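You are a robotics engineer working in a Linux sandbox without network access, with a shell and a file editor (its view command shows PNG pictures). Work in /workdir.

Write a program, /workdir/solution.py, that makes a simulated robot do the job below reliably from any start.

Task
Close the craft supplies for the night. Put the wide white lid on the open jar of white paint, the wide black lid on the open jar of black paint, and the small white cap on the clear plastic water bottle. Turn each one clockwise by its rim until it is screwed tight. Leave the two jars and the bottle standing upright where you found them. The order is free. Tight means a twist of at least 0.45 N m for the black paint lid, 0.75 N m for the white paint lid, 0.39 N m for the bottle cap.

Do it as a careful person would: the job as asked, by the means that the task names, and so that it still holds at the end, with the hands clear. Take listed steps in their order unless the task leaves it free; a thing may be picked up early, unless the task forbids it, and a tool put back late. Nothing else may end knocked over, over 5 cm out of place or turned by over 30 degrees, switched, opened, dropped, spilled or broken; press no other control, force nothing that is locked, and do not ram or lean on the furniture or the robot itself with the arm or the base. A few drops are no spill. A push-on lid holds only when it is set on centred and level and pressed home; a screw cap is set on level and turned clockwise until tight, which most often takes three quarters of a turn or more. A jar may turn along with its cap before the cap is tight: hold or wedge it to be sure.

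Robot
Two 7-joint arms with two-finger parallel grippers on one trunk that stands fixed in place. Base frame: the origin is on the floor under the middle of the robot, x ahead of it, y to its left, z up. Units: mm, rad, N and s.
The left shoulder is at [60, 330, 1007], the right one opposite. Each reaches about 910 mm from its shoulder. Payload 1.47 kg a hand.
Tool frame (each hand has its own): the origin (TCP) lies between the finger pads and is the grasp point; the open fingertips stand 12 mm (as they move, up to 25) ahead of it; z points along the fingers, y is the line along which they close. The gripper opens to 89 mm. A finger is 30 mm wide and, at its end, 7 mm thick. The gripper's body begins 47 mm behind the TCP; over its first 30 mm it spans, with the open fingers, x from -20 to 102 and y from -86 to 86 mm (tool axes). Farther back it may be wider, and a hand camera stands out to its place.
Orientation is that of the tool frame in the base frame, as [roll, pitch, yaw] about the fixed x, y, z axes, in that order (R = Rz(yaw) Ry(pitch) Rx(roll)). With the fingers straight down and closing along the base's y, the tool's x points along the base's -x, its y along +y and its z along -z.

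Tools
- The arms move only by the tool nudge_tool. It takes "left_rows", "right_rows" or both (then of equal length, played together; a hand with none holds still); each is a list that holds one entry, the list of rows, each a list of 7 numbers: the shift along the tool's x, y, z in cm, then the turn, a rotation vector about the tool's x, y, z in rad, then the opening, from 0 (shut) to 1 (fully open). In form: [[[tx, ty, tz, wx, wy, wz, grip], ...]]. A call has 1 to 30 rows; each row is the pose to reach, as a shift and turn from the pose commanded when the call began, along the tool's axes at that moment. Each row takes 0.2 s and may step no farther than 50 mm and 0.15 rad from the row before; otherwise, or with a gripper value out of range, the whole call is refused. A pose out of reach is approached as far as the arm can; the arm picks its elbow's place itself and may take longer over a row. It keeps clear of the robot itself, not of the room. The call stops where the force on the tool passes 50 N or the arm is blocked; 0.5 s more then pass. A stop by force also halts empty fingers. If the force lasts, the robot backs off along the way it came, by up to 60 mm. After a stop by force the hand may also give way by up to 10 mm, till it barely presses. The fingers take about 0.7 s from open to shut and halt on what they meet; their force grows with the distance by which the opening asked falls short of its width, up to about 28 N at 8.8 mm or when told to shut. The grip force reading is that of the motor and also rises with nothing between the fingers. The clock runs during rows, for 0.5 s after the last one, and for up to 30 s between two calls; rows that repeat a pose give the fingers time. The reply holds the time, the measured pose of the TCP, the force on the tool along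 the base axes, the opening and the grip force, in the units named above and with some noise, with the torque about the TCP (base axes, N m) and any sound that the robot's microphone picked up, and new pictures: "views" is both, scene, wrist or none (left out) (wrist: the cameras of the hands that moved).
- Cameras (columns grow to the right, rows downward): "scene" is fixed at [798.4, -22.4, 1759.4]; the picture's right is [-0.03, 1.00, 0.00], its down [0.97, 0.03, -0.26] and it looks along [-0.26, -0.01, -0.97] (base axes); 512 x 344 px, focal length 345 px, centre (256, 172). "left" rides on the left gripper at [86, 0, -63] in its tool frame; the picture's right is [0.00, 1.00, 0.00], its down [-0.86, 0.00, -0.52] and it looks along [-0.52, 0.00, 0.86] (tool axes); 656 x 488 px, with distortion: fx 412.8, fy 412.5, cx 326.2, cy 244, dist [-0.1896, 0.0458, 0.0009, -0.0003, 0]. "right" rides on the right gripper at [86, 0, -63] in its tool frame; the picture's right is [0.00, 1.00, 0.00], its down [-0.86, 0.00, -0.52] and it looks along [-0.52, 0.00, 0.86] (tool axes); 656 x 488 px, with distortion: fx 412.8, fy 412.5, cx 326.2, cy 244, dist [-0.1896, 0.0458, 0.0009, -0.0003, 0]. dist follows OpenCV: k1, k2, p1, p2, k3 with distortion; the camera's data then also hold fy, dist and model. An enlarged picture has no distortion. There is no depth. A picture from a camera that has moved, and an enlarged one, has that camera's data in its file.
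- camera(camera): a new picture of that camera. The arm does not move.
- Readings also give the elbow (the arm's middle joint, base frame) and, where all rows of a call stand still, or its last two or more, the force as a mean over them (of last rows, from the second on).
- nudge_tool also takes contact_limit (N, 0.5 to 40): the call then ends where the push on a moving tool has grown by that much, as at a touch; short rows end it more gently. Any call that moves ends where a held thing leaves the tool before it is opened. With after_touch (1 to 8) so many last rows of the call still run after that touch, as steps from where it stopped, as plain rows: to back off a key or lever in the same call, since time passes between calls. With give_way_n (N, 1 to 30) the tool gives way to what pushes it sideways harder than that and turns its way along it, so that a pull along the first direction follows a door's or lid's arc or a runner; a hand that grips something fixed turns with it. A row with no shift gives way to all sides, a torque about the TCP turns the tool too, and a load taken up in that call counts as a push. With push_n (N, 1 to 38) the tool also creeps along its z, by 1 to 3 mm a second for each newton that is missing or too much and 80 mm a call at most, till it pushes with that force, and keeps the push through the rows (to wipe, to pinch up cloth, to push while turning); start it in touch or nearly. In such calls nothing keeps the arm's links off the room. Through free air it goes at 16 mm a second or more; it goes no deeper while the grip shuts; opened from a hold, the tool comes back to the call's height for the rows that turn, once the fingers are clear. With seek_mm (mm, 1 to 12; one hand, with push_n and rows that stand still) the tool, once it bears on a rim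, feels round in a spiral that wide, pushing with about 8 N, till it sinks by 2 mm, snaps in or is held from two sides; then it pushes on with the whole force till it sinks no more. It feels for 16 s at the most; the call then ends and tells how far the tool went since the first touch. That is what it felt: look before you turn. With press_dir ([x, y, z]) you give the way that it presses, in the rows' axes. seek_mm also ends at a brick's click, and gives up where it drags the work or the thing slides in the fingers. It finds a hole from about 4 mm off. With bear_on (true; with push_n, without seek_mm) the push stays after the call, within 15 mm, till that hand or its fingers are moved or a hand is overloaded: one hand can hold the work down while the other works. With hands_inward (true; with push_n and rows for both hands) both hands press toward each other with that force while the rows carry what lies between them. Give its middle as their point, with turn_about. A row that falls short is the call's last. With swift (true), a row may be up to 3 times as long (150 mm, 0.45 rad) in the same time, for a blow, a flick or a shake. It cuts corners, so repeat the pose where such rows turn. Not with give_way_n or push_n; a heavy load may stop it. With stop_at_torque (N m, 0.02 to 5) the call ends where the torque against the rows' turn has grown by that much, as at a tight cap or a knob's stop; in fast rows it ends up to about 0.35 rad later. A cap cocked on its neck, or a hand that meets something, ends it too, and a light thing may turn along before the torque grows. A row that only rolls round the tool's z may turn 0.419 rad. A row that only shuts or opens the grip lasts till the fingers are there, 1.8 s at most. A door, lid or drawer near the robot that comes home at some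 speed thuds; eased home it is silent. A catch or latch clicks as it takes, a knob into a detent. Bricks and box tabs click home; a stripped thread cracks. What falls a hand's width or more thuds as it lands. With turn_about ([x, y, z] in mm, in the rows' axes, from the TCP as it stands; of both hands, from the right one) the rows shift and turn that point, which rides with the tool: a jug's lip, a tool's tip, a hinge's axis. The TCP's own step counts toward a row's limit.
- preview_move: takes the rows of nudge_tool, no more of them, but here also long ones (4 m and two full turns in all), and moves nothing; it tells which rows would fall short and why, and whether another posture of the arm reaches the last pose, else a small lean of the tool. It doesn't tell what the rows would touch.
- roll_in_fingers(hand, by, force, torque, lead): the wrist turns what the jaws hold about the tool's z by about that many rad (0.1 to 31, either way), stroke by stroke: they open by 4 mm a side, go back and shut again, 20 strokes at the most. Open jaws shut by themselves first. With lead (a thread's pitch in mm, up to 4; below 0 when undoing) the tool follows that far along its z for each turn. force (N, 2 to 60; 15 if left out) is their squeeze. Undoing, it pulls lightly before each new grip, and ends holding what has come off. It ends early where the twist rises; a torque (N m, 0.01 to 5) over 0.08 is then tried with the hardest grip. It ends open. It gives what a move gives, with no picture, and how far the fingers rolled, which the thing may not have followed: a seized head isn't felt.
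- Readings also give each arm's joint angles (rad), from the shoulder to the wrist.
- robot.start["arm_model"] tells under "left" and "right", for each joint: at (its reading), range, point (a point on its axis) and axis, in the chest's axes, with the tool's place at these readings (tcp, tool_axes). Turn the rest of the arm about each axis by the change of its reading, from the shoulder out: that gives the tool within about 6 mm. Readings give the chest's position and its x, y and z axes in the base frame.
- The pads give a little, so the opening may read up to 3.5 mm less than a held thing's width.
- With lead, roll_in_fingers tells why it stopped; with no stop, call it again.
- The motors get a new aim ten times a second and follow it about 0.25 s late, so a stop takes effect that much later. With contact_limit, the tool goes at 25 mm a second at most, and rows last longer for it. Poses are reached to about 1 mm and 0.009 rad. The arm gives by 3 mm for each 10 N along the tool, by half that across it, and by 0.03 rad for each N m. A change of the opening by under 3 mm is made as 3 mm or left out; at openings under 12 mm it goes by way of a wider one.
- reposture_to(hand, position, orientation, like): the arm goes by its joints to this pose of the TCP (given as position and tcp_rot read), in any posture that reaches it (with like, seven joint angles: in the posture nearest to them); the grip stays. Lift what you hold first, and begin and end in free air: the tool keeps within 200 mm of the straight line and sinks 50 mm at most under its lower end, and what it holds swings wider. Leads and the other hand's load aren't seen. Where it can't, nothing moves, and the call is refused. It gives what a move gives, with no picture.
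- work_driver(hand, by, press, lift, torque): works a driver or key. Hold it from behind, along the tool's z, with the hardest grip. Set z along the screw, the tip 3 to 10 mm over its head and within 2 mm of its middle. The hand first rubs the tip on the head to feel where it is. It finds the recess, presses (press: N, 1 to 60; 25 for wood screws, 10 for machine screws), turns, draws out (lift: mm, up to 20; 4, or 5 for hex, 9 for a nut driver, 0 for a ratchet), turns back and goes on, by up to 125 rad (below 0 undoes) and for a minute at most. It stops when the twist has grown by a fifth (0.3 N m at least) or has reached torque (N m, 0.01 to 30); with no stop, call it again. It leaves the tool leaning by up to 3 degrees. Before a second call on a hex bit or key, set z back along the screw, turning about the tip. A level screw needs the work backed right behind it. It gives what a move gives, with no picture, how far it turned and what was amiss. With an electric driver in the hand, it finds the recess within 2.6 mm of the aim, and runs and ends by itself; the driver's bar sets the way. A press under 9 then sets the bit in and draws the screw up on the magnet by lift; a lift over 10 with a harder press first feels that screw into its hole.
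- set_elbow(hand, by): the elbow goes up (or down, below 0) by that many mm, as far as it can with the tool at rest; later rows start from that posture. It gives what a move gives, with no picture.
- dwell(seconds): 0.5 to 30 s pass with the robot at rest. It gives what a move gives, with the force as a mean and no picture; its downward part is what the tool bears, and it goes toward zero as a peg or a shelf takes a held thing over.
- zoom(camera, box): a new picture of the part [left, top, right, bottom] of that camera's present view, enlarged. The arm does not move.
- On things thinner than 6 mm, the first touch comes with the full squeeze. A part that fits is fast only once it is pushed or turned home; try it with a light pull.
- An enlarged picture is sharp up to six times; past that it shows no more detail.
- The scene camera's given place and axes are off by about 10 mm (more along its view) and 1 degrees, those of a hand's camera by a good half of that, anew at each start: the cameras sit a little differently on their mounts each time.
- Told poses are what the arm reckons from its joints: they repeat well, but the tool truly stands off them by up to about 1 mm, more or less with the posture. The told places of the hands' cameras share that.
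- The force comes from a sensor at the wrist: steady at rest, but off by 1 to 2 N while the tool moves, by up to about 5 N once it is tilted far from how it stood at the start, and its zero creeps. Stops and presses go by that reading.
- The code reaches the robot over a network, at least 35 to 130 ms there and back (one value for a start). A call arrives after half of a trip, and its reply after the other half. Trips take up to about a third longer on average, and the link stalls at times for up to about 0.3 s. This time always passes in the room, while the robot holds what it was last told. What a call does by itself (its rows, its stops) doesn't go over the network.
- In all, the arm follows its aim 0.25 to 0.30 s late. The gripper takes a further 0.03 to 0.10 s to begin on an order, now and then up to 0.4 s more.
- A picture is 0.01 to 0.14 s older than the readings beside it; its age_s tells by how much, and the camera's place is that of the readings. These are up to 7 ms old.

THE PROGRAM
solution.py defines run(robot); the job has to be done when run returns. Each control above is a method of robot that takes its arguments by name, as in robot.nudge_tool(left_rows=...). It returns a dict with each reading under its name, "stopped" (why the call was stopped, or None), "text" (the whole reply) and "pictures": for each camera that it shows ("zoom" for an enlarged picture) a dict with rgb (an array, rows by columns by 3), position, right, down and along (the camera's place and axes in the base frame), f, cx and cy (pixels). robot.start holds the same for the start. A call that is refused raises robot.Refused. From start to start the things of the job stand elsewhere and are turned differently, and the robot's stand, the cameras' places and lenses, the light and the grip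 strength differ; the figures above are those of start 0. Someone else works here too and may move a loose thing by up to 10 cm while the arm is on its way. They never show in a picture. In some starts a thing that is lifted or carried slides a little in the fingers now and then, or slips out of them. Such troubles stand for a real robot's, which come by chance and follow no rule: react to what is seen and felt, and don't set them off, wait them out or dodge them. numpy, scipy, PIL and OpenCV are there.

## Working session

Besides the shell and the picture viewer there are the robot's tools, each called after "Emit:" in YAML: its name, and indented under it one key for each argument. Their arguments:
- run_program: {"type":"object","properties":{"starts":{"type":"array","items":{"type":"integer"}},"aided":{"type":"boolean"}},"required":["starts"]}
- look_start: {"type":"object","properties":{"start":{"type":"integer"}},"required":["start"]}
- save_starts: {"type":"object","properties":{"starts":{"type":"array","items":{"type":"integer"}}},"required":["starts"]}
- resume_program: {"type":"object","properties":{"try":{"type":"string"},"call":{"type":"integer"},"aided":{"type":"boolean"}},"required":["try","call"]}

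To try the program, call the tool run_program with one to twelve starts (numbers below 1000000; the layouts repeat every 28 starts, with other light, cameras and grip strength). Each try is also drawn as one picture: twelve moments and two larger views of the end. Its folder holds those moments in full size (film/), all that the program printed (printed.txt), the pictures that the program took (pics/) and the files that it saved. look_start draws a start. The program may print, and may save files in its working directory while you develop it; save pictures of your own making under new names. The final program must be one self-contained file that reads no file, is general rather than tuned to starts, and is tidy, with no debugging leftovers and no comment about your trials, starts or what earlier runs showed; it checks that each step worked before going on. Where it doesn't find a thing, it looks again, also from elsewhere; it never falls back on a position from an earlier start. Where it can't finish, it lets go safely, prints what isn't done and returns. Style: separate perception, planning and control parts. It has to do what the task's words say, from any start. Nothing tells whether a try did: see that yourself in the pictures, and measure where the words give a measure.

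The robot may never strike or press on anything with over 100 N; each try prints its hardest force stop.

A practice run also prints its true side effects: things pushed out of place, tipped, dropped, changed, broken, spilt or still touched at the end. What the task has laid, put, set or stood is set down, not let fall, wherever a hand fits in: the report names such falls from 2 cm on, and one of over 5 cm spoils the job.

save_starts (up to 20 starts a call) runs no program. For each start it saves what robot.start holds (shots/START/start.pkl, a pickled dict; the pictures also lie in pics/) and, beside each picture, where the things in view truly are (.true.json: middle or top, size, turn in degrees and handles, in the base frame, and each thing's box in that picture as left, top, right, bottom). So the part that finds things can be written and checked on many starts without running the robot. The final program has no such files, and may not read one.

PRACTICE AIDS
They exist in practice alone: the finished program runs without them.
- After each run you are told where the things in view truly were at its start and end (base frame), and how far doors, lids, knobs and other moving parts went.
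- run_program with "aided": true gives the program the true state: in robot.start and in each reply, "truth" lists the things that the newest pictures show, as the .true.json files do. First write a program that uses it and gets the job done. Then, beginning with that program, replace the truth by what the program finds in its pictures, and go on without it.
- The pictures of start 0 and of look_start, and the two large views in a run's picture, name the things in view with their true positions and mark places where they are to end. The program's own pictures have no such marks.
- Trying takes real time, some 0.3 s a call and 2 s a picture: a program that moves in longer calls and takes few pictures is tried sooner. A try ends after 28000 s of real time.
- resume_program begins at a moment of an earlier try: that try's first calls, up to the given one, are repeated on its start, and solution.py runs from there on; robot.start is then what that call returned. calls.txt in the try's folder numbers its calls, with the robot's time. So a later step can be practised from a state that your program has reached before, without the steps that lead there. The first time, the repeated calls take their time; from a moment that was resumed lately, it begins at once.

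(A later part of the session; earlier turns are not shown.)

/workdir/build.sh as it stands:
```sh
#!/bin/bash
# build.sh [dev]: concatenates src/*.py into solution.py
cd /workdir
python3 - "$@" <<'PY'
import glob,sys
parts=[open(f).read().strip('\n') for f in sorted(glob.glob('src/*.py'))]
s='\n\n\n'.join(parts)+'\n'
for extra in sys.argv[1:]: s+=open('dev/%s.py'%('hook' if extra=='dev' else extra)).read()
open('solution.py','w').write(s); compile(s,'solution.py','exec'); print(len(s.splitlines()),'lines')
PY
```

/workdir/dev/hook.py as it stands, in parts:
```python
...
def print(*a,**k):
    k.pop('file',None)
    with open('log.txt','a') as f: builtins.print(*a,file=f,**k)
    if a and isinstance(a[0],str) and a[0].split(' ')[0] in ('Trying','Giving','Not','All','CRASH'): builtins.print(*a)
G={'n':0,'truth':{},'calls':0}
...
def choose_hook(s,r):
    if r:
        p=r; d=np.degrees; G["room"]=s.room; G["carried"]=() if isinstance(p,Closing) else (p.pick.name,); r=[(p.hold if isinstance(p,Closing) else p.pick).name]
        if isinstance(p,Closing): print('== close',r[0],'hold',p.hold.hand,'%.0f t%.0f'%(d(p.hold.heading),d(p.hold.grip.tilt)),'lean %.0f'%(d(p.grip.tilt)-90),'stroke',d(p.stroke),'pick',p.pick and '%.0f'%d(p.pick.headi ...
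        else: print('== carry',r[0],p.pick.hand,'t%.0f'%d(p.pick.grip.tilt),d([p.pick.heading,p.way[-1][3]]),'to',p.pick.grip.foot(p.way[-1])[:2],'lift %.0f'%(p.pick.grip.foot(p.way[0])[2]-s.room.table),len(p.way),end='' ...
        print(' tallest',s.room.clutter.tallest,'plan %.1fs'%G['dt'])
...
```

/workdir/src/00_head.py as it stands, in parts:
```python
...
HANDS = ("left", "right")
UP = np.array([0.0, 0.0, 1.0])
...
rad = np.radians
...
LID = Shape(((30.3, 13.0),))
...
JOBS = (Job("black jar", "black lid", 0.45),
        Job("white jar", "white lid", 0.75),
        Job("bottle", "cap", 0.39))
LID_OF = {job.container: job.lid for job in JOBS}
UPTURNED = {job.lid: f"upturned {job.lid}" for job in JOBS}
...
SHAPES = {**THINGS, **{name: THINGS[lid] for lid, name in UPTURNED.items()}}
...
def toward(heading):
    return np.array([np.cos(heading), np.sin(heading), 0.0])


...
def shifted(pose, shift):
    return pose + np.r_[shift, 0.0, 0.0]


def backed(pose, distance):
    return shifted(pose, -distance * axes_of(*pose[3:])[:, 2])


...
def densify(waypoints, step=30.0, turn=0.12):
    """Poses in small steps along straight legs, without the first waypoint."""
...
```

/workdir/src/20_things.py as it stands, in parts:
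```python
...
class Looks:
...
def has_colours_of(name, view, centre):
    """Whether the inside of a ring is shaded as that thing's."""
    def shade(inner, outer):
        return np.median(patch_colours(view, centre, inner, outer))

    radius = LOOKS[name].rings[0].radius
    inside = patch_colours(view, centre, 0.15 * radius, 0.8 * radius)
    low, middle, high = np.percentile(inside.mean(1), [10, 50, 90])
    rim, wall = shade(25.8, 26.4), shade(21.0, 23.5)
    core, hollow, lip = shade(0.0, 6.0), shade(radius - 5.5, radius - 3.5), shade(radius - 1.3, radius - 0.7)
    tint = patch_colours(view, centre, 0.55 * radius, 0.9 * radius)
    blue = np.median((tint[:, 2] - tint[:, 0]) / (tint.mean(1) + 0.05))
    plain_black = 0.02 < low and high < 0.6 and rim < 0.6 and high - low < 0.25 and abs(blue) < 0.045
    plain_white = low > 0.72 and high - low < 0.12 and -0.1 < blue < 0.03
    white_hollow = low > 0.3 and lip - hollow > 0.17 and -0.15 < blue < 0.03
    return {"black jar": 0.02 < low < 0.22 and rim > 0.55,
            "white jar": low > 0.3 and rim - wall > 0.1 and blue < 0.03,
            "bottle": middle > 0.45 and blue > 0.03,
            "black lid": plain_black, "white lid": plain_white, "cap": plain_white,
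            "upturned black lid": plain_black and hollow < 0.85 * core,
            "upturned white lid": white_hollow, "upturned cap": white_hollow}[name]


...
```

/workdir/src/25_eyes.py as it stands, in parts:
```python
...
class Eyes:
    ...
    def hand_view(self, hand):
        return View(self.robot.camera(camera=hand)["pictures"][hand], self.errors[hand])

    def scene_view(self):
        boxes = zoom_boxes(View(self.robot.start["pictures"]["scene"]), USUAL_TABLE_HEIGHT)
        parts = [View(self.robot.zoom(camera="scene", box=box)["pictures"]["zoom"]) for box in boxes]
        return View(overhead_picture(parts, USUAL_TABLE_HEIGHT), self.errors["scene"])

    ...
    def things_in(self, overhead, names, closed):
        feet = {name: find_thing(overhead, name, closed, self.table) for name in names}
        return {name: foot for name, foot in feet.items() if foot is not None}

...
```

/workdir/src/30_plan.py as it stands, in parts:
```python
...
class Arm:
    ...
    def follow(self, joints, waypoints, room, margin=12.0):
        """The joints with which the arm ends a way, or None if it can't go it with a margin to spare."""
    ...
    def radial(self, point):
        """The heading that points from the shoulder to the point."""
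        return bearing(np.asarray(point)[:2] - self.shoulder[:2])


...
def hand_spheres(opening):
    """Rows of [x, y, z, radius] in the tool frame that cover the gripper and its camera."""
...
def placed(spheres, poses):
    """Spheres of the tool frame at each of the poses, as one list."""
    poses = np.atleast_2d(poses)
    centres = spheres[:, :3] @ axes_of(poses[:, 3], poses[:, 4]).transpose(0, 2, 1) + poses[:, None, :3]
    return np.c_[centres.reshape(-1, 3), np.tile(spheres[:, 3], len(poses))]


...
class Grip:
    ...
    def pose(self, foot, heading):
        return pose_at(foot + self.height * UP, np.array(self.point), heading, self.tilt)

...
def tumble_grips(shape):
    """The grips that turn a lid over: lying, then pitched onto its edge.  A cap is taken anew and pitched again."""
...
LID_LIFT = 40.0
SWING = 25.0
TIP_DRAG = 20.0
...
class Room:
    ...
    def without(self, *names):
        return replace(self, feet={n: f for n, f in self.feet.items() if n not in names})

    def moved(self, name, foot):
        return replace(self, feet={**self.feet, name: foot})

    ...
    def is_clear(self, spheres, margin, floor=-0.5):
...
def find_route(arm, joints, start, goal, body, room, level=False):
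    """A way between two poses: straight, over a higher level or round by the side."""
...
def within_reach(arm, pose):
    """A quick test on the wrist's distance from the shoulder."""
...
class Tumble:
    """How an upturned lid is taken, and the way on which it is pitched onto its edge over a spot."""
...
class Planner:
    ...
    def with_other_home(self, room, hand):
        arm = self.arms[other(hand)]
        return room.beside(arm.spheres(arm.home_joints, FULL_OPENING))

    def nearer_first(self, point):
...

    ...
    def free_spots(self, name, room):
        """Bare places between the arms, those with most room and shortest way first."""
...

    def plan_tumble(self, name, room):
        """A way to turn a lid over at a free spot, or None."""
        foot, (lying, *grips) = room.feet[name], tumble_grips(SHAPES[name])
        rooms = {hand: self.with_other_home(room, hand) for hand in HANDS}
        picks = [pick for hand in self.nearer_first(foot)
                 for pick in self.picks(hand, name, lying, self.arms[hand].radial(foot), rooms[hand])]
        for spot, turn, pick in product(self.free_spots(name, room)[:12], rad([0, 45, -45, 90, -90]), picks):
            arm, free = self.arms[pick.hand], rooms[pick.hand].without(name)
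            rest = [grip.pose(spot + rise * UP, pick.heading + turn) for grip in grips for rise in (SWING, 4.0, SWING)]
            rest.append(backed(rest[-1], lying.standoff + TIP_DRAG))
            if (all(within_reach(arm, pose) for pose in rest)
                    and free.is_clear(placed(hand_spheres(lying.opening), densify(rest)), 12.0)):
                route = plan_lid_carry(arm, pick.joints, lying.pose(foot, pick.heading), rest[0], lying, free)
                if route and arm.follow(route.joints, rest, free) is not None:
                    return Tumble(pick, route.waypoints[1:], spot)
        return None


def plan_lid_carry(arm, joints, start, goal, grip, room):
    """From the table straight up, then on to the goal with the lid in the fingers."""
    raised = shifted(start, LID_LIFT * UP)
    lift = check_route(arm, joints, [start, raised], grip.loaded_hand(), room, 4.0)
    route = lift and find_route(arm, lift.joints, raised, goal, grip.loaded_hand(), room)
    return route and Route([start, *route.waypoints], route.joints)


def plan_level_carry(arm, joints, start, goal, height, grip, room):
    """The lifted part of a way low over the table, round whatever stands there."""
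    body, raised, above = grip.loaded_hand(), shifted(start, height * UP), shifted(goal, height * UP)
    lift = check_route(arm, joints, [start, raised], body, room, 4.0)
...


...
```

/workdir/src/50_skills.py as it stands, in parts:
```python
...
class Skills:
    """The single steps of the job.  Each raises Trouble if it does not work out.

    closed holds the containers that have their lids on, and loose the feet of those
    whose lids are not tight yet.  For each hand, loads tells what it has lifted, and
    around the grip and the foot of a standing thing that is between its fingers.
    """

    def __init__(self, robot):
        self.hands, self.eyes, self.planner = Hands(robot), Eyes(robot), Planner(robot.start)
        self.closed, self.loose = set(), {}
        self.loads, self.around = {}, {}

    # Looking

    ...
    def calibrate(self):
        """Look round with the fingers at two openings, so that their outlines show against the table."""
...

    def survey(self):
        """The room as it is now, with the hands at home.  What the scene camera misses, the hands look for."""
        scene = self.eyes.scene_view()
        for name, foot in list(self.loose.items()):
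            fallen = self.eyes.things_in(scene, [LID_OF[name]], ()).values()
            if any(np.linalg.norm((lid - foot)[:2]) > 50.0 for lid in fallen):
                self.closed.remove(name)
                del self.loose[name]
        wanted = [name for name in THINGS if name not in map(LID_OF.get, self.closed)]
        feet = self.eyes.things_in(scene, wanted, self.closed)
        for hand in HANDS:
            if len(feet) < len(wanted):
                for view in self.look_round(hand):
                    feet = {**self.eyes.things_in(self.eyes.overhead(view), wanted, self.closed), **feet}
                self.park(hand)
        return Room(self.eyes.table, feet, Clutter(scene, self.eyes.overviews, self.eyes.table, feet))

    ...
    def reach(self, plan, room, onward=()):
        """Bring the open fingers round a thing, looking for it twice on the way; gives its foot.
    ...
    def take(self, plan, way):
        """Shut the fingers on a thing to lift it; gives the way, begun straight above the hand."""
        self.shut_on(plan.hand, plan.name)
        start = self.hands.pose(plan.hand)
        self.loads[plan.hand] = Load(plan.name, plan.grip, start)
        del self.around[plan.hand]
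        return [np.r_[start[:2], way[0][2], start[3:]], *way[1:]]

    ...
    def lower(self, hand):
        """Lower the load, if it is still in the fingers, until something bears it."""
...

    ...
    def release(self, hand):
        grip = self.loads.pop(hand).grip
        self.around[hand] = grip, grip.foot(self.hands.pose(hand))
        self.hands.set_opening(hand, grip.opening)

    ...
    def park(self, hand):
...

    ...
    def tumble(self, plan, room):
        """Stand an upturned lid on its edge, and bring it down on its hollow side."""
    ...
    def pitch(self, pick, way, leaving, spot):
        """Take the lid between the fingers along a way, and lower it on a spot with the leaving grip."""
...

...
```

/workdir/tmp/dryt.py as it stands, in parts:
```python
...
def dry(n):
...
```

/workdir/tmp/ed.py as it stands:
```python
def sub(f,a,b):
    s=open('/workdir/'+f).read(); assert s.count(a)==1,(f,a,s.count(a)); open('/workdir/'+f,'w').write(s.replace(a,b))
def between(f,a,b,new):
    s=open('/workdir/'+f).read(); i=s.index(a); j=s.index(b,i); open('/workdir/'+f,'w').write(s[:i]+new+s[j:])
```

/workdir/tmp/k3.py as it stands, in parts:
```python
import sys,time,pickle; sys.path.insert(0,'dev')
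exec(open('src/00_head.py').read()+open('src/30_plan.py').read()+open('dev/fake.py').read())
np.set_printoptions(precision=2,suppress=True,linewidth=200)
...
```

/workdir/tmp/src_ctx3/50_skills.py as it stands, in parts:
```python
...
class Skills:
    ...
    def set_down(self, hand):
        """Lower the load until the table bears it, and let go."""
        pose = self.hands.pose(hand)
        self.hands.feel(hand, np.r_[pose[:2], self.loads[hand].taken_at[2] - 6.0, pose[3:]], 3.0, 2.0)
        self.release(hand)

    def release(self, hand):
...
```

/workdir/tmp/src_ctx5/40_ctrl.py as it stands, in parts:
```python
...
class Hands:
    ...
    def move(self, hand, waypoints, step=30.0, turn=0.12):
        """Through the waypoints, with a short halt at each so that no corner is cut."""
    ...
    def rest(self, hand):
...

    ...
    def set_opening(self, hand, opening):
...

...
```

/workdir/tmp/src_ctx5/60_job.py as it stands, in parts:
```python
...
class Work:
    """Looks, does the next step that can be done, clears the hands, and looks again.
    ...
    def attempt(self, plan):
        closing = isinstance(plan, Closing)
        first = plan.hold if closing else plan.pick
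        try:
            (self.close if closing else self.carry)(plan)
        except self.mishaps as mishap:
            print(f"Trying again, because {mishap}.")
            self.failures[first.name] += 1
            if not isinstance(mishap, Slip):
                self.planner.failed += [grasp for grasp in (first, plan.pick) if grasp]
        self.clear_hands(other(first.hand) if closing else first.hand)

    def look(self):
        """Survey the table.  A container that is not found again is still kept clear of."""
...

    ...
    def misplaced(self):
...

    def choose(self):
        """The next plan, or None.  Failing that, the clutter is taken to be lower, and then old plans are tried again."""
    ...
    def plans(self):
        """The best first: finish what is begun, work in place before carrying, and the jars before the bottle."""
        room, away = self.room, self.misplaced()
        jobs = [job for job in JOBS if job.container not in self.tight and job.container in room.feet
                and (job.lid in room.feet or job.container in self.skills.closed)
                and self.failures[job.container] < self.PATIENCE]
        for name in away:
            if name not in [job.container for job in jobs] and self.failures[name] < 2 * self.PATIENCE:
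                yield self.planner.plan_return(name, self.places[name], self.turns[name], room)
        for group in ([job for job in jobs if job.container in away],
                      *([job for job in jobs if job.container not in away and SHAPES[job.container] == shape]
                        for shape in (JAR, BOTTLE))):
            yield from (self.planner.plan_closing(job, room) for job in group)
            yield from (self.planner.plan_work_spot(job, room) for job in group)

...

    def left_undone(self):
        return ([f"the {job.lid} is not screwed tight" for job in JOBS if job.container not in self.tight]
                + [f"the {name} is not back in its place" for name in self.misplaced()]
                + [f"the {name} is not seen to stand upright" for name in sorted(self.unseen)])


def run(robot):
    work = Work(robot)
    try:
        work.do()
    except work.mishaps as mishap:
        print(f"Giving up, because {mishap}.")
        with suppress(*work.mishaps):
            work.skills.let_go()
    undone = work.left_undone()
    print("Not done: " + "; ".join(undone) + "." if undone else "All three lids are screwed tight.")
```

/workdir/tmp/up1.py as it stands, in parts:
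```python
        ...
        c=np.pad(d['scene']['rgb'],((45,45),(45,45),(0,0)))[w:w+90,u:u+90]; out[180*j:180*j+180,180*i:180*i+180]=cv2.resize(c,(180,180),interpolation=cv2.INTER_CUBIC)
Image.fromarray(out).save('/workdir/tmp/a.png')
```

```bash
cd /workdir && python3 - <<'E'
import sys; sys.path.insert(0,'/workdir/tmp')
from ed import *
sub('src/20_things.py','shade(radius - 5.5, radius - 3.5)','shade(radius - 3.6, radius - 2.8)')
between('src/30_plan.py','    def plan_tumble(self','def plan_lid_carry(','''    def plan_tumble(self, name, room):
        """A way to turn a lid over at a free spot, or None."""
        foot, (lying, on_edge, *_) = room.feet[name], tumble_grips(SHAPES[name])
        body, rooms = hand_spheres(lying.opening), {hand: self.with_other_home(room, hand) for hand in HANDS}
        picks = [pick for hand in self.nearer_first(foot)
                 for pick in self.picks(hand, name, lying, self.arms[hand].radial(foot), rooms[hand])]
        for spot, turn, pick in product(self.free_spots(name, room)[:12], rad([0, 45, -45, 90, -90]), picks):
            arm, free = self.arms[pick.hand], rooms[pick.hand].without(name)
            sweep = tumble_sweep(SHAPES[name], spot, pick.heading + turn)
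            if all(within_reach(arm, pose) for pose in sweep) and free.is_clear(placed(body, densify(sweep)), 15.0):
                route = plan_level_carry(arm, pick.joints, lying.pose(foot, pick.heading), sweep[0], LID_LIFT, lying, free)
                joints = route and arm.follow(route.joints, [route.waypoints[-1], *sweep], free, 20.0)
                if joints is not None and find_route(arm, joints, sweep[-1], arm.home, body, free):
                    return Tumble(pick, route.waypoints, spot)
        return None


def tumble_sweep(shape, spot, heading):
    """The poses through which the hand goes from setting a lid on its edge until it has backed off."""
    _, on_edge, *second = tumble_grips(shape)
    sweep = [on_edge.pose(spot + UP, heading)]
    if second:
        sweep += [grip.pose(spot + rise * UP, heading) for grip in second for rise in (SWING, 4.0)]
    else:
        sweep.append(shifted(sweep[0], -TIP_DRAG * toward(heading)))
    return [*sweep, backed(sweep[-1], on_edge.standoff)]


''')
sub('src/50_skills.py','''        grip = self.loads.pop(hand).grip
        self.around[hand] = grip, grip.foot(self.hands.pose(hand))
''','''        pose = self.hands.pose(hand)
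        grip = replace(self.loads.pop(hand).grip, tilt=pose[4])
        self.around[hand] = grip, grip.foot(pose)
''')
between('src/50_skills.py','    def survey(self):','        feet = self.eyes.things_in(scene, wanted','''    def survey(self):
        """The room as it is now, with the hands at home.  What the scene camera misses, the hands look for."""
        scene = self.eyes.scene_view()
        for name, foot in list(self.loose.items()):
            fallen = self.eyes.things_in(scene, [LID_OF[name], UPTURNED[LID_OF[name]]], ()).values()
            if any(np.linalg.norm((lid - foot)[:2]) > 50.0 for lid in fallen):
                self.closed.remove(name)
                del self.loose[name]
        wanted = list(LID_OF)
        for lid in (job.lid for job in JOBS if job.container not in self.closed):
            upturned = lid in self.lifted and self.eyes.things_in(scene, [UPTURNED[lid]], ())
            wanted.append(UPTURNED[lid] if upturned else lid)
''')
sub('src/50_skills.py','''    closed holds the containers that have their lids on, and loose the feet of those
    whose lids are not tight yet.  For each hand, loads tells what it has lifted, and
    around the grip and the foot of a standing thing that is between its fingers.
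''','''    closed holds the containers that have their lids on, loose the feet of those whose
    lids are not tight yet, and lifted all that has been off the table and so may have
    fallen.  For each hand, loads tells what it bears, and around the grip and the foot
    of a standing thing that is between its fingers.
''')
sub('src/50_skills.py','self.closed, self.loose = set(), {}','self.closed, self.loose, self.lifted = set(), {}, set()')
sub('src/50_skills.py','''        del self.around[plan.hand]
''','''        self.lifted.add(plan.name)
        del self.around[plan.hand]
''')
sub('src/60_job.py','''            (self.close if closing else self.carry)(plan)
''','''            {Closing: self.close, Carry: self.carry, Tumble: self.tumble}[type(plan)](plan)
''')
sub('src/60_job.py','''        room, away = self.room, self.misplaced()
''','''        room, away = self.room, self.misplaced()
        for name in UPTURNED.values():
            if name in room.feet and self.failures[name] < self.PATIENCE:
                yield self.planner.plan_tumble(name, room)
''')
sub('src/60_job.py','''    def left_undone(self):''','''    def tumble(self, plan):
        """Turn a lid over.  Only the next look tells whether that worked, so each try counts as a failure."""
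        self.skills.tumble(plan, self.room)
        self.failures[plan.pick.name] += 1
        self.room = self.room.moved(plan.pick.name, plan.spot)

    def left_undone(self):''')
sub('src/60_job.py','''    except work.mishaps as mishap:
        print(f"Giving up''','''    except Exception as mishap:
        print(f"Giving up''')
E
./build.sh; OMP_NUM_THREADS=1 timeout 570 python3 tmp/dryt.py; OMP_NUM_THREADS=1 timeout 300 python3 tmp/up3.py | cut -c1-330
```

```text
1758 lines
 0 black lid r13 d101 n3 h13 T50 1s | white lid l-24 d42 n2 h-24 T50 0s | cap r-61 d79 n2 h-16 T50 0s
 1 black lid r47 d41 n2 h92 T50 0s | white lid l-17 d43 n2 h-17 T50 0s | cap r-73 d220 n3 h-28 T50 0s
 2 black lid r24 d42 n2 h24 T50 0s | white lid l-13 d79 n2 h-13 T50 0s | cap r112 d94 n2 h67 T50 0s
 3 black lid r-18 d59 n2 h-18 T50 0s | white lid l15 d64 n2 h15 T50 5s | cap l-156 d225 n3 h-156 T50 0s
 4 black lid r-8 d40 n3 h37 T50 0s | white lid l-12 d60 n2 h-12 T50 0s | cap None 2s
 5 black lid r109 d31 n2 h109 T50 0s | white lid l-19 d71 n2 h-19 T50 0s | cap None 1s
 6 black lid r-15 d64 n2 h-15 T50 0s | white lid l-27 d44 n3 h-27 T50 0s | cap r-75 d269 n3 h-75 T50 1s
 7 black lid r99 d41 n2 h99 T50 0s | white lid l-133 d66 n3 h-88 T50 0s | cap r112 d64 n2 h112 T50 0s
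 8 black lid r64 d178 n2 h64 T50 0s | white lid l-19 d50 n3 h-19 T50 0s | cap r-57 d104 n2 h-57 T50 0s
 9 black lid r19 d51 n3 h19 T50 0s | white lid l11 d58 n2 h11 T50 0s | cap r-57 d192 n2 h-57 T50 0s
10 black lid r-11 d220 n3 h-11 T50 3s | white lid r-21 d80 n2 h-21 T50 0s | cap r-57 d142 n3 h-57 T50 0s
11 black lid r27 d45 n2 h72 T50 0s | white lid l-44 d64 n3 h1 T50 0s | cap r99 d80 n2 h99 T50 0s
12 black lid r-54 d197 n3 h-54 T50 0s | white lid l-36 d78 n3 h-36 T50 0s | cap r-40 d90 n2 h-40 T50 0s
13 black lid r27 d122 n4 h27 T50 1s | white lid l-75 d152 n2 h-75 T50 3s | cap r84 d90 n2 h84 T50 1s
14 black lid r51 d54 n4 h51 T50 1s | white lid l-126 d62 n2 h-81 T50 0s | cap r80 d49 n3 h125 T50 1s
15 black lid r60 d63 n2 h60 T50 5s | white lid l-102 d45 n2 h-102 T50 0s | cap r-60 d43 n2 h-60 T50 0s
16 black lid r-47 d225 n4 h-2 T50 0s | white lid l-24 d81 n3 h-24 T50 0s | cap r-61 d200 n3 h-16 T50 0s
17 black lid r103 d67 n2 h103 T50 0s | white lid l-9 d42 n4 h-9 T50 0s | cap r-61 d210 n4 h-16 T50 0s
18 black lid r-43 d214 n4 h2 T50 0s | white lid l43 d63 n2 h43 T50 0s | cap r-73 d279 n4 h17 T50 0s
19 black lid r-0 d142 n3 h-0 T50 0s | white lid l-27 d45 n3 h-27 T50 0s | cap r-60 d213 n4 h-60 T50 0s
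20 black lid r34 d130 n2 h124 T50 0s | white lid r167 d170 n3 h122 T50 0s | cap r-72 d72 n2 h-27 T50 0s
21 black lid r153 d40 n2 h153 T50 0s | white lid l-79 d71 n2 h-79 T50 2s | cap r89 d82 n2 h89 T50 0s
22 black lid r24 d41 n2 h24 T50 0s | white lid l2 d67 n4 h2 T50 1s | cap l-139 d188 n4 h-94 T50 0s
23 black lid r19 d128 n3 h19 T50 1s | white lid l-19 d52 n3 h-19 T50 0s | cap r-102 d157 n4 h-57 T50 0s
24 black lid r2 d42 n2 h47 T50 0s | white lid l-17 d42 n2 h-17 T50 0s | cap r-73 d278 n4 h17 T50 0s
25 black lid r87 d45 n2 h87 T50 0s | white lid l-75 d63 n2 h-75 T50 4s | cap r159 d39 n2 h114 T50 0s
26 black lid r26 d45 n3 h26 T50 0s | white lid l-75 d63 n2 h-75 T50 4s | cap None 2s
27 black lid r19 d50 n2 h19 T50 0s | white lid l41 d32 n2 h41 T50 0s | cap r123 d70 n2 h78 T50 0s
036_start66 [('upturned black lid', '[328.2  -6.4]', 0.63), ('upturned white lid', 'white lid', 0.63), ('upturned cap', 'cap', 0.59), 'black jar', 'white jar', 'bottle', ('black lid', '[328.2  -6.4]', 0.63)]
036_start67 [('upturned black lid', 'black lid', 0.81), ('upturned white lid', 'white lid', 0.64), ('upturned cap', '[619.2  -0.9]', 0.62), 'black jar', 'white jar', 'bottle', 'black lid', ('cap', '[952.7 366.4]', 0.2)]
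036_start68 [('upturned black lid', 'black lid', 0.79), ('upturned white lid', 'white lid', 0.62), ('upturned cap', 'cap', 0.58), 'black jar', 'white jar', 'bottle', 'black lid', ('cap', 'white lid', 0.14)]
036_start69 [('upturned black lid', 'black lid', 0.71), ('upturned cap', 'cap', 0.57), 'black jar', 'white jar', 'bottle', 'black lid', ('white lid', '[551.6 143.4]', 0.65)]
036_start70 [('upturned black lid', 'black lid', 0.71), ('upturned white lid', 'white lid', 0.65), ('upturned cap', '[ 576.7 -120.5]', 0.55), 'black jar', 'white jar', 'bottle', 'black lid', ('cap', 'white lid', 0.25)]
036_start71 [('upturned black lid', 'black lid', 0.8), ('upturned cap', 'cap', 0.66), 'black jar', 'white jar', 'bottle', 'black lid']
036_start72 [('upturned black lid', 'black lid', 0.73), ('upturned white lid', 'white lid', 0.62), ('upturned cap', '[460.  -40.6]', 0.61), 'black jar', 'white jar', 'bottle', 'black lid', ('cap', 'white lid', 0.26)]
036_start74 [('upturned black lid', 'black lid', 0.82), ('upturned white lid', 'white lid', 0.65), 'black jar', 'white jar', 'bottle', 'black lid', 'cap']
036_start75 [('upturned black lid', 'black lid', 0.83), ('upturned white lid', 'white lid', 0.7), ('upturned cap', 'cap', 0.64), 'black jar', 'white jar', 'bottle', 'black lid', ('cap', 'white lid', 0.17)]
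283
Counter({('upturned black lid', 'black lid'): 9})
[('028_start20/03_survey.pkl', ('upturned black lid', 'black lid', 0.66)), ('028_start20/05_survey.pkl', ('upturned black lid', 'black lid', 0.67)), ('028_start20/07_survey.pkl', ('upturned black lid', 'black lid', 0.67)), ('028_start20/09_survey.pkl', ('upturned black lid', 'black lid', 0.67)), ('028_start20/10_survey.pkl', ('u
```

```bash
cd /workdir && python3 - <<'E'
import sys; sys.path.insert(0,'/workdir/tmp')
from ed import *
between('src/30_plan.py','        foot, (lying, on_edge, *_)','def tumble_sweep(','''        foot, lying = room.feet[name], tumble_grips(SHAPES[name])[0]
        body, rooms = hand_spheres(lying.opening), {hand: self.with_other_home(room, hand) for hand in HANDS}
        picks = [pick for hand in self.nearer_first(foot)
                 for pick in self.picks(hand, name, lying, self.arms[hand].radial(foot), rooms[hand])]
        spots, turns = self.free_spots(name, room)[:12], rad([0, 45, -45, 90, -90])
        for lift, spot, turn, pick in product((LID_LIFT, 2.5 * LID_LIFT), spots, turns, picks):
            arm, free = self.arms[pick.hand], rooms[pick.hand].without(name)
            start, sweep = lying.pose(foot, pick.heading), tumble_sweep(SHAPES[name], spot, pick.heading + turn)
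            if all(within_reach(arm, pose) for pose in sweep) and free.is_clear(placed(body, densify(sweep)), 15.0):
                route = plan_level_carry(arm, pick.joints, start, sweep[0], lift, lying, free)
                joints = route and arm.follow(route.joints, [route.waypoints[-1], *sweep], free, 20.0)
                if joints is not None and find_route(arm, joints, sweep[-1], arm.home, body, free):
                    return Tumble(pick, route.waypoints, spot)
        return None


''')
sub('dev/hook.py',"else: print('== carry',r[0]","else: print('== '+type(p).__name__.lower(),r[0]")
E
./build.sh; OMP_NUM_THREADS=1 timeout 570 python3 tmp/dryt.py 4 5 26
cat > dev/x9.py <<'E'


def _run(robot):
    w=Work(robot); S=w.skills
    for hand in HANDS: S.park(hand)
    S.calibrate(); w.look()
    for lid in UPTURNED:
        plan=next(filter(None,(w.planner.plan_tumble(lid,w.room) for w.room.clutter.tallest in (50,32,16))),None); G['room']=w.room; G['carried']=(lid,)
        if plan: w.attempt(plan); w.look()
        for i in range(3):
            plan=w.choose()
            if not isinstance(plan,Tumble): break
            w.attempt(plan); w.look()
        print('Trying done',lid,[n for n in w.room.feet if lid in n],i)
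_to=Skills.tip_over
def tip_over(s,hand):
    _to(s,hand); F=s.hands.readings[hand+'_ft_force']; s.eyes.hand_view(hand); n=s.loads[hand].name; t=G['truth'].get(n.replace('upturned ',''))
    print('Trying tip',n,t and t['tilt'],F,s.hands.readings[hand+'_grip_force'])
Skills.tip_over=tip_over
E
./build.sh dev x9
```

```text
1759 lines
 4 black lid r-8 d40 n3 h37 T50 0s | white lid l-12 d60 n2 h-12 T50 0s | cap None 5s
 5 black lid r109 d31 n2 h109 T50 0s | white lid l-19 d71 n2 h-19 T50 0s | cap None 1s
26 black lid r26 d45 n3 h26 T50 0s | white lid l-75 d63 n2 h-75 T50 4s | cap None 3s
1898 lines
```

Emit:
run_program:
  starts: [66,71,73,76,77,78]
  aided: true

```text
start 66: the program ran to its end; ended at 805 s after 447 calls; force stops 0; side effects: none; picture: runs/037_start66/film.png
truly, at the start (base frame, mm): white paint jar middle [366.0, 203.0, 793.0], turned -77.0 degrees; black paint jar middle [451.0, -105.0, 793.0], turned -96.0 degrees; water bottle middle [729.0, 14.0, 854.0], turned 174.0 degrees; black paint lid middle [380.0, -220.0, 766.0], turned -90.0 degrees; bottle cap middle [520.0, -180.0, 768.0], turned -90.0 degrees; white paint lid middle [380.0, 120.0, 766.0], turned -90.0 degrees; high digit cube middle [595.0, -245.0, 774.0], turned -73.0 degrees
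truly, at the end (base frame, mm): white paint jar middle [366.0, 203.0, 793.0], turned -77.0 degrees; black paint jar middle [451.0, -105.0, 793.0], turned -96.0 degrees; water bottle middle [729.0, 14.0, 854.0], turned 174.0 degrees; rough plaque middle [580.0, 430.0, 766.0], turned -95.0 degrees; high digit cube middle [595.0, -245.0, 774.0], turned -73.0 degrees; blank plaque middle [585.0, 230.0, 766.0], turned -86.0 degrees
truly, parts that move: loaded glue stick slides from 0 (shut) to 126 (open) mm: 0 at the start, 0 to 0 on the way, 0 at the end; glue gun trigger turns from 0 (shut) to 17 (open) degrees: -0 at the start, -0 to -0 on the way, -0 at the end; feed carriage slides from 0 (shut) to 5 (open) mm: -0 at the start, -0 to -0 on the way, -0 at the end
Trying tip black lid 91 [5.1, -1.6, 8.3] 27.9
Trying tip upturned black lid 89 [7.1, -3.3, 5.4] 28.2
Trying tip upturned black lid 89 [3.7, -1.6, 7.6] 27.3
Trying tip upturned black lid 89 [3.9, 0.3, 6.3] 27.5
Trying done black lid [] 2
Trying tip white lid 91 [0.7, -4.5, 4.2] 28.1
Trying tip upturned white lid 87 [0.8, -3.7, 3.9] 27.7
Trying tip upturned white lid 87 [-1.7, 4.3, 6.4] 28.0
Trying tip upturned white lid 89 [1.7, -3.5, 6.7] 28.2
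Trying done white lid ['upturned white lid'] 2
Trying tip upturned white lid 180 [-2.5, 4.3, 7.0] 28.0
Trying tip upturned white lid 180 [2.8, -2.0, 5.7] 27.8
Trying tip upturned white lid None [2.0, -2.4, 5.7] 27.9
Trying done cap ['upturned cap'] 2

start 71: the program ran to its end; ended at 611 s after 321 calls; force stops 0; side effects: none; picture: runs/037_start71/film.png
truly, at the start (base frame, mm): white paint jar middle [411.0, -63.0, 793.0], turned 27.0 degrees; black paint jar middle [414.0, 40.0, 793.0], turned 78.0 degrees; water bottle middle [647.0, -21.0, 854.0], turned 84.0 degrees; white paint lid middle [480.0, 120.0, 766.0], turned -90.0 degrees; black paint lid middle [480.0, -220.0, 766.0], turned -90.0 degrees; bottle cap middle [620.0, -180.0, 768.0], turned -90.0 degrees
truly, at the end (base frame, mm): white paint jar middle [411.0, -63.0, 793.0], turned 27.0 degrees; black paint jar middle [414.0, 40.0, 793.0], turned 78.0 degrees; water bottle middle [647.0, -21.0, 854.0], turned 84.0 degrees; white paint lid middle [509.0, 208.0, 766.0], turned 62.0 degrees
truly, parts that move: loaded glue stick slides from 0 (shut) to 126 (open) mm: 0 at the start, 0 to 0 on the way, 0 at the end; glue gun trigger turns from 0 (shut) to 17 (open) degrees: -0 at the start, -0 to -0 on the way, -0 at the end
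Trying tip black lid 91 [2.2, 3.2, 4.6] 27.6
Trying tip upturned black lid 89 [1.8, 4.5, 5.3] 28.3
Trying tip upturned black lid 90 [2.6, 3.8, 4.2] 27.7
Trying tip upturned black lid 89 [-0.1, -3.4, 6.0] 27.8
Trying done black lid ['upturned black lid'] 2
Trying tip white lid 92 [-1.0, -4.5, 8.8] 27.9
Trying tip upturned black lid 90 [-0.5, -3.7, 6.7] 27.7
Trying tip upturned black lid 89 [-1.9, -3.6, 7.0] 27.5
Trying tip upturned black lid 89 [0.3, -3.3, 6.7] 28.2
Trying done white lid ['upturned white lid'] 2
Trying tip upturned black lid 89 [1.7, -1.9, 5.8] 27.8
Trying tip upturned black lid 88 [-2.4, -3.1, 7.5] 26.9
Trying tip upturned black lid 89 [-0.2, 3.4, 4.8] 28.1
Trying done cap ['upturned cap'] 2

start 73: the program ran to its end; ended at 508 s after 299 calls; force stops 0; side effects: none; picture: runs/037_start73/film.png
truly, at the start (base frame, mm): white paint jar middle [605.0, 35.0, 793.0], turned -81.0 degrees; black paint jar middle [474.0, -31.0, 793.0], turned -122.0 degrees; water bottle middle [576.0, -65.0, 854.0], turned -162.0 degrees; white paint lid middle [530.0, 120.0, 766.0], turned -90.0 degrees; black paint lid middle [530.0, -220.0, 766.0], turned -90.0 degrees
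truly, at the end (base frame, mm): white paint jar middle [605.0, 35.0, 793.0], turned -81.0 degrees; black paint jar middle [474.0, -31.0, 793.0], turned -122.0 degrees; water bottle middle [576.0, -65.0, 854.0], turned -162.0 degrees; black paint lid middle [485.0, -186.0, 766.0], turned 5.0 degrees; white paint lid middle [496.0, 170.0, 766.0], turned -91.0 degrees
truly, parts that move: loaded glue stick slides from 0 (shut) to 126 (open) mm: 0 at the start, 0 to 0 on the way, 0 at the end
Trying tip black lid 93 [1.8, 3.0, 7.4] 27.8
Trying tip upturned black lid 89 [0.6, 1.3, 8.3] 27.8
Trying tip upturned black lid 88 [0.5, 4.4, 7.0] 26.5
Trying tip upturned black lid 92 [0.7, 3.9, 7.3] 27.1
Trying done black lid ['upturned black lid'] 2
Trying tip white lid 91 [3.5, -0.7, 5.9] 27.1
Trying tip upturned black lid 90 [-0.5, 3.8, 8.2] 27.9
Trying tip upturned black lid 90 [1.3, 0.7, 8.1] 28.1
Trying tip upturned black lid 64 [2.3, 2.3, 3.3] 28.3
Trying done white lid ['upturned white lid'] 2
Trying tip upturned white lid 74 [3.1, -0.5, 6.4] 28.5
Trying tip upturned white lid 80 [3.9, -0.6, 6.6] 27.3
Trying tip upturned white lid 70 [2.2, 0.0, 4.4] 27.8
Trying done cap ['cap'] 2

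start 76: the program ran to its end; ended at 560 s after 319 calls; force stops 0; side effects: none; picture: runs/037_start76/film.png
truly, at the start (base frame, mm): white paint jar middle [441.0, 86.0, 793.0], turned 22.0 degrees; black paint jar middle [448.0, -147.0, 793.0], turned 6.0 degrees; water bottle middle [654.0, 60.0, 854.0], turned 113.0 degrees; white paint lid middle [530.0, 170.0, 766.0], turned -90.0 degrees; black paint lid middle [530.0, -170.0, 766.0], turned -90.0 degrees
truly, at the end (base frame, mm): white paint jar middle [441.0, 86.0, 793.0], turned 22.0 degrees; black paint jar middle [448.0, -147.0, 793.0], turned 6.0 degrees; water bottle middle [654.0, 60.0, 854.0], turned 113.0 degrees; white paint lid middle [577.0, 176.0, 790.0], turned -170.0 degrees
truly, parts that move: loaded glue stick slides from 0 (shut) to 126 (open) mm: 0 at the start, 0 to 0 on the way, 0 at the end; glue gun trigger turns from 0 (shut) to 17 (open) degrees: -0 at the start, -0 to -0 on the way, -0 at the end
Trying tip black lid 90 [-2.1, 3.4, 6.7] 28.0
Trying tip upturned black lid 89 [-1.9, 3.1, 6.9] 28.0
Trying tip upturned black lid 89 [-3.7, 2.3, 7.4] 28.2
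Trying tip upturned black lid 89 [-1.1, 1.6, 7.2] 27.7
Trying done black lid ['upturned black lid'] 2
Trying tip white lid 90 [-1.9, -4.0, 8.0] 27.5
Trying tip upturned black lid 89 [-3.2, 3.3, 7.8] 27.8
Trying tip upturned black lid 90 [-1.1, 1.5, 7.7] 27.7
Trying done white lid [] 2
Trying done cap ['cap'] 1

start 77: the program ran to its end; ended at 417 s after 219 calls; force stops 0; side effects: none; picture: runs/037_start77/film.png
truly, at the start (base frame, mm): white paint jar middle [318.0, 70.0, 793.0], turned 14.0 degrees; black paint jar middle [395.0, -240.0, 793.0], turned 26.0 degrees; water bottle middle [733.0, 46.0, 854.0], turned -170.0 degrees; black paint lid middle [380.0, -120.0, 766.0], turned -90.0 degrees; white paint lid middle [380.0, 220.0, 766.0], turned -90.0 degrees; bottle cap middle [520.0, -80.0, 768.0], turned -90.0 degrees; high digit cube middle [595.0, -145.0, 774.0], turned -73.0 degrees; wood offcut middle [569.0, 141.0, 764.0], turned -105.0 degrees; wood offcut middle [595.0, 193.0, 764.0], turned -50.0 degrees; month bar middle [669.0, -68.0, 765.0], turned 87.0 degrees; blank plaque middle [585.0, 330.0, 766.0], turned -86.0 degrees
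truly, at the end (base frame, mm): white paint jar middle [318.0, 70.0, 793.0], turned 14.0 degrees; black paint jar middle [395.0, -240.0, 793.0], turned 26.0 degrees; water bottle middle [733.0, 46.0, 854.0], turned -170.0 degrees; white paint lid middle [416.0, 186.0, 766.0], turned -94.0 degrees; blank plaque middle [585.0, 330.0, 766.0], turned -86.0 degrees; rough plaque middle [580.0, 530.0, 766.0], turned -95.0 degrees; glue gun cord middle [585.0, -559.0, 768.0]; black paint lid middle [338.0, -84.0, 766.0], turned -24.0 degrees
truly, parts that move: loaded glue stick slides from 0 (shut) to 126 (open) mm: 0 at the start, 0 to 0 on the way, 0 at the end; glue gun trigger turns from 0 (shut) to 17 (open) degrees: -0 at the start, -0 to -0 on the way, -0 at the end; feed carriage slides from 0 (shut) to 5 (open) mm: -0 at the start, -0 to -0 on the way, -0 at the end
Trying tip black lid 125 [-1.4, 0.6, 3.0] 27.3
Trying tip upturned black lid 88 [5.2, -0.5, 7.4] 27.8
Trying tip upturned black lid 88 [-4.9, 3.7, 9.1] 27.4
Trying tip upturned black lid 65 [3.6, 1.7, 4.0] 27.6
Trying done black lid ['black lid'] 2
Trying tip white lid 118 [1.0, -2.1, 6.4] 27.7
Trying tip upturned white lid 60 [0.6, -3.3, 5.5] 28.0
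Trying done white lid ['white lid'] 1
Trying done cap ['cap'] 1

start 78: the program ran to its end; ended at 521 s after 287 calls; force stops 0; side effects: none; picture: runs/037_start78/film.png
truly, at the start (base frame, mm): white paint jar middle [658.0, 165.0, 793.0], turned 176.0 degrees; black paint jar middle [621.0, -9.0, 793.0], turned 33.0 degrees; water bottle middle [737.0, -76.0, 854.0], turned 86.0 degrees; black paint lid middle [530.0, -120.0, 766.0], turned -90.0 degrees; white paint lid middle [530.0, 220.0, 766.0], turned -90.0 degrees; bottle cap middle [670.0, -80.0, 768.0], turned -90.0 degrees
truly, at the end (base frame, mm): white paint jar middle [658.0, 165.0, 793.0], turned 176.0 degrees; black paint jar middle [621.0, -9.0, 793.0], turned 33.0 degrees; water bottle middle [737.0, -76.0, 854.0], turned 86.0 degrees; white paint lid middle [530.0, 220.0, 766.0], turned -90.0 degrees
truly, parts that move: loaded glue stick slides from 0 (shut) to 126 (open) mm: 0 at the start, 0 to 0 on the way, 0 at the end; glue gun trigger turns from 0 (shut) to 17 (open) degrees: -0 at the start, -0 to -0 on the way, -0 at the end
Trying tip black lid 91 [2.9, 2.3, 5.6] 28.2
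Trying tip upturned black lid 84 [2.9, 1.5, 5.5] 27.5
Trying tip upturned black lid 89 [2.1, -1.0, 5.4] 27.7
Trying tip upturned black lid 90 [4.0, -2.0, 5.9] 26.5
Trying done black lid ['upturned black lid'] 2
Trying again, because the white lid is not where it was seen.
Trying tip upturned black lid 92 [2.1, 3.9, 5.5] 25.3
Trying tip upturned black lid 91 [2.0, -2.0, 7.3] 26.0
Trying tip upturned black lid 89 [3.0, 1.2, 5.0] 28.3
Trying done white lid ['white lid'] 2
Trying tip upturned black lid 89 [3.7, -2.3, 6.5] 28.3
Trying tip upturned black lid 89 [2.3, 3.5, 6.4] 27.5
Trying tip upturned black lid 89 [3.0, -1.1, 5.2] 27.7
Trying done cap ['upturned cap'] 2
```

```bash
cd /workdir && cat > dev/x7.py <<'E'


VARIANTS=[(4,4),(0,8),(4,6),(5,5),(3,4),(4,3),(5,7),(4,5)]
def _run(robot):
    w=Work(robot); S=w.skills; H=S.hands
    for hand in HANDS: S.park(hand)
    S.calibrate(); w.look(); lid='black lid'
    plan=w.planner.plan_tumble(lid,w.room); hand=plan.pick.hand; heading=plan.way[-1][3]; lying,on_edge=tumble_grips(LID)
    S.reach(plan.pick,w.room,plan.way); S.pitch(plan.pick,plan.way,on_edge,plan.spot); S.release(hand); H.rest(hand)
    for soft,press in VARIANTS:
        H.move(hand,[backed(H.pose(hand),30),backed(lying.pose(plan.spot,heading),40)]); S.eyes.hand_view(hand); t=G['truth'][lid]; foot=np.r_[t['centre'][:2],w.room.table]
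        print('Trying   lies',t['tilt'],foot-plan.spot)
        if 20<t['tilt']<160: return
        H.move(hand,[backed(lying.pose(foot,heading),40),lying.pose(foot,heading)],12.); S.around[hand]=0
        S.pitch(plan.pick,[lying.pose(foot+40*UP,heading),plan.way[-1]],on_edge,plan.spot)
        if soft: H.set_opening(hand,2*LID.radius-soft)
        pressed=shifted(H.pose(hand),-press*UP); H.move(hand,[pressed,shifted(pressed,-20*toward(heading))],3.5)
        F=H.readings[hand+'_ft_force']; S.eyes.hand_view(hand); print('Trying',(soft,press),'tilt',G['truth'][lid]['tilt'],F,H.readings[hand+'_grip_force'],'z %.1f'%(on_edge.foot(H.pose(hand))[2]-w.room.table))
        S.release(hand); H.rest(hand)
E
./build.sh dev x7
```

```text
1898 lines
```

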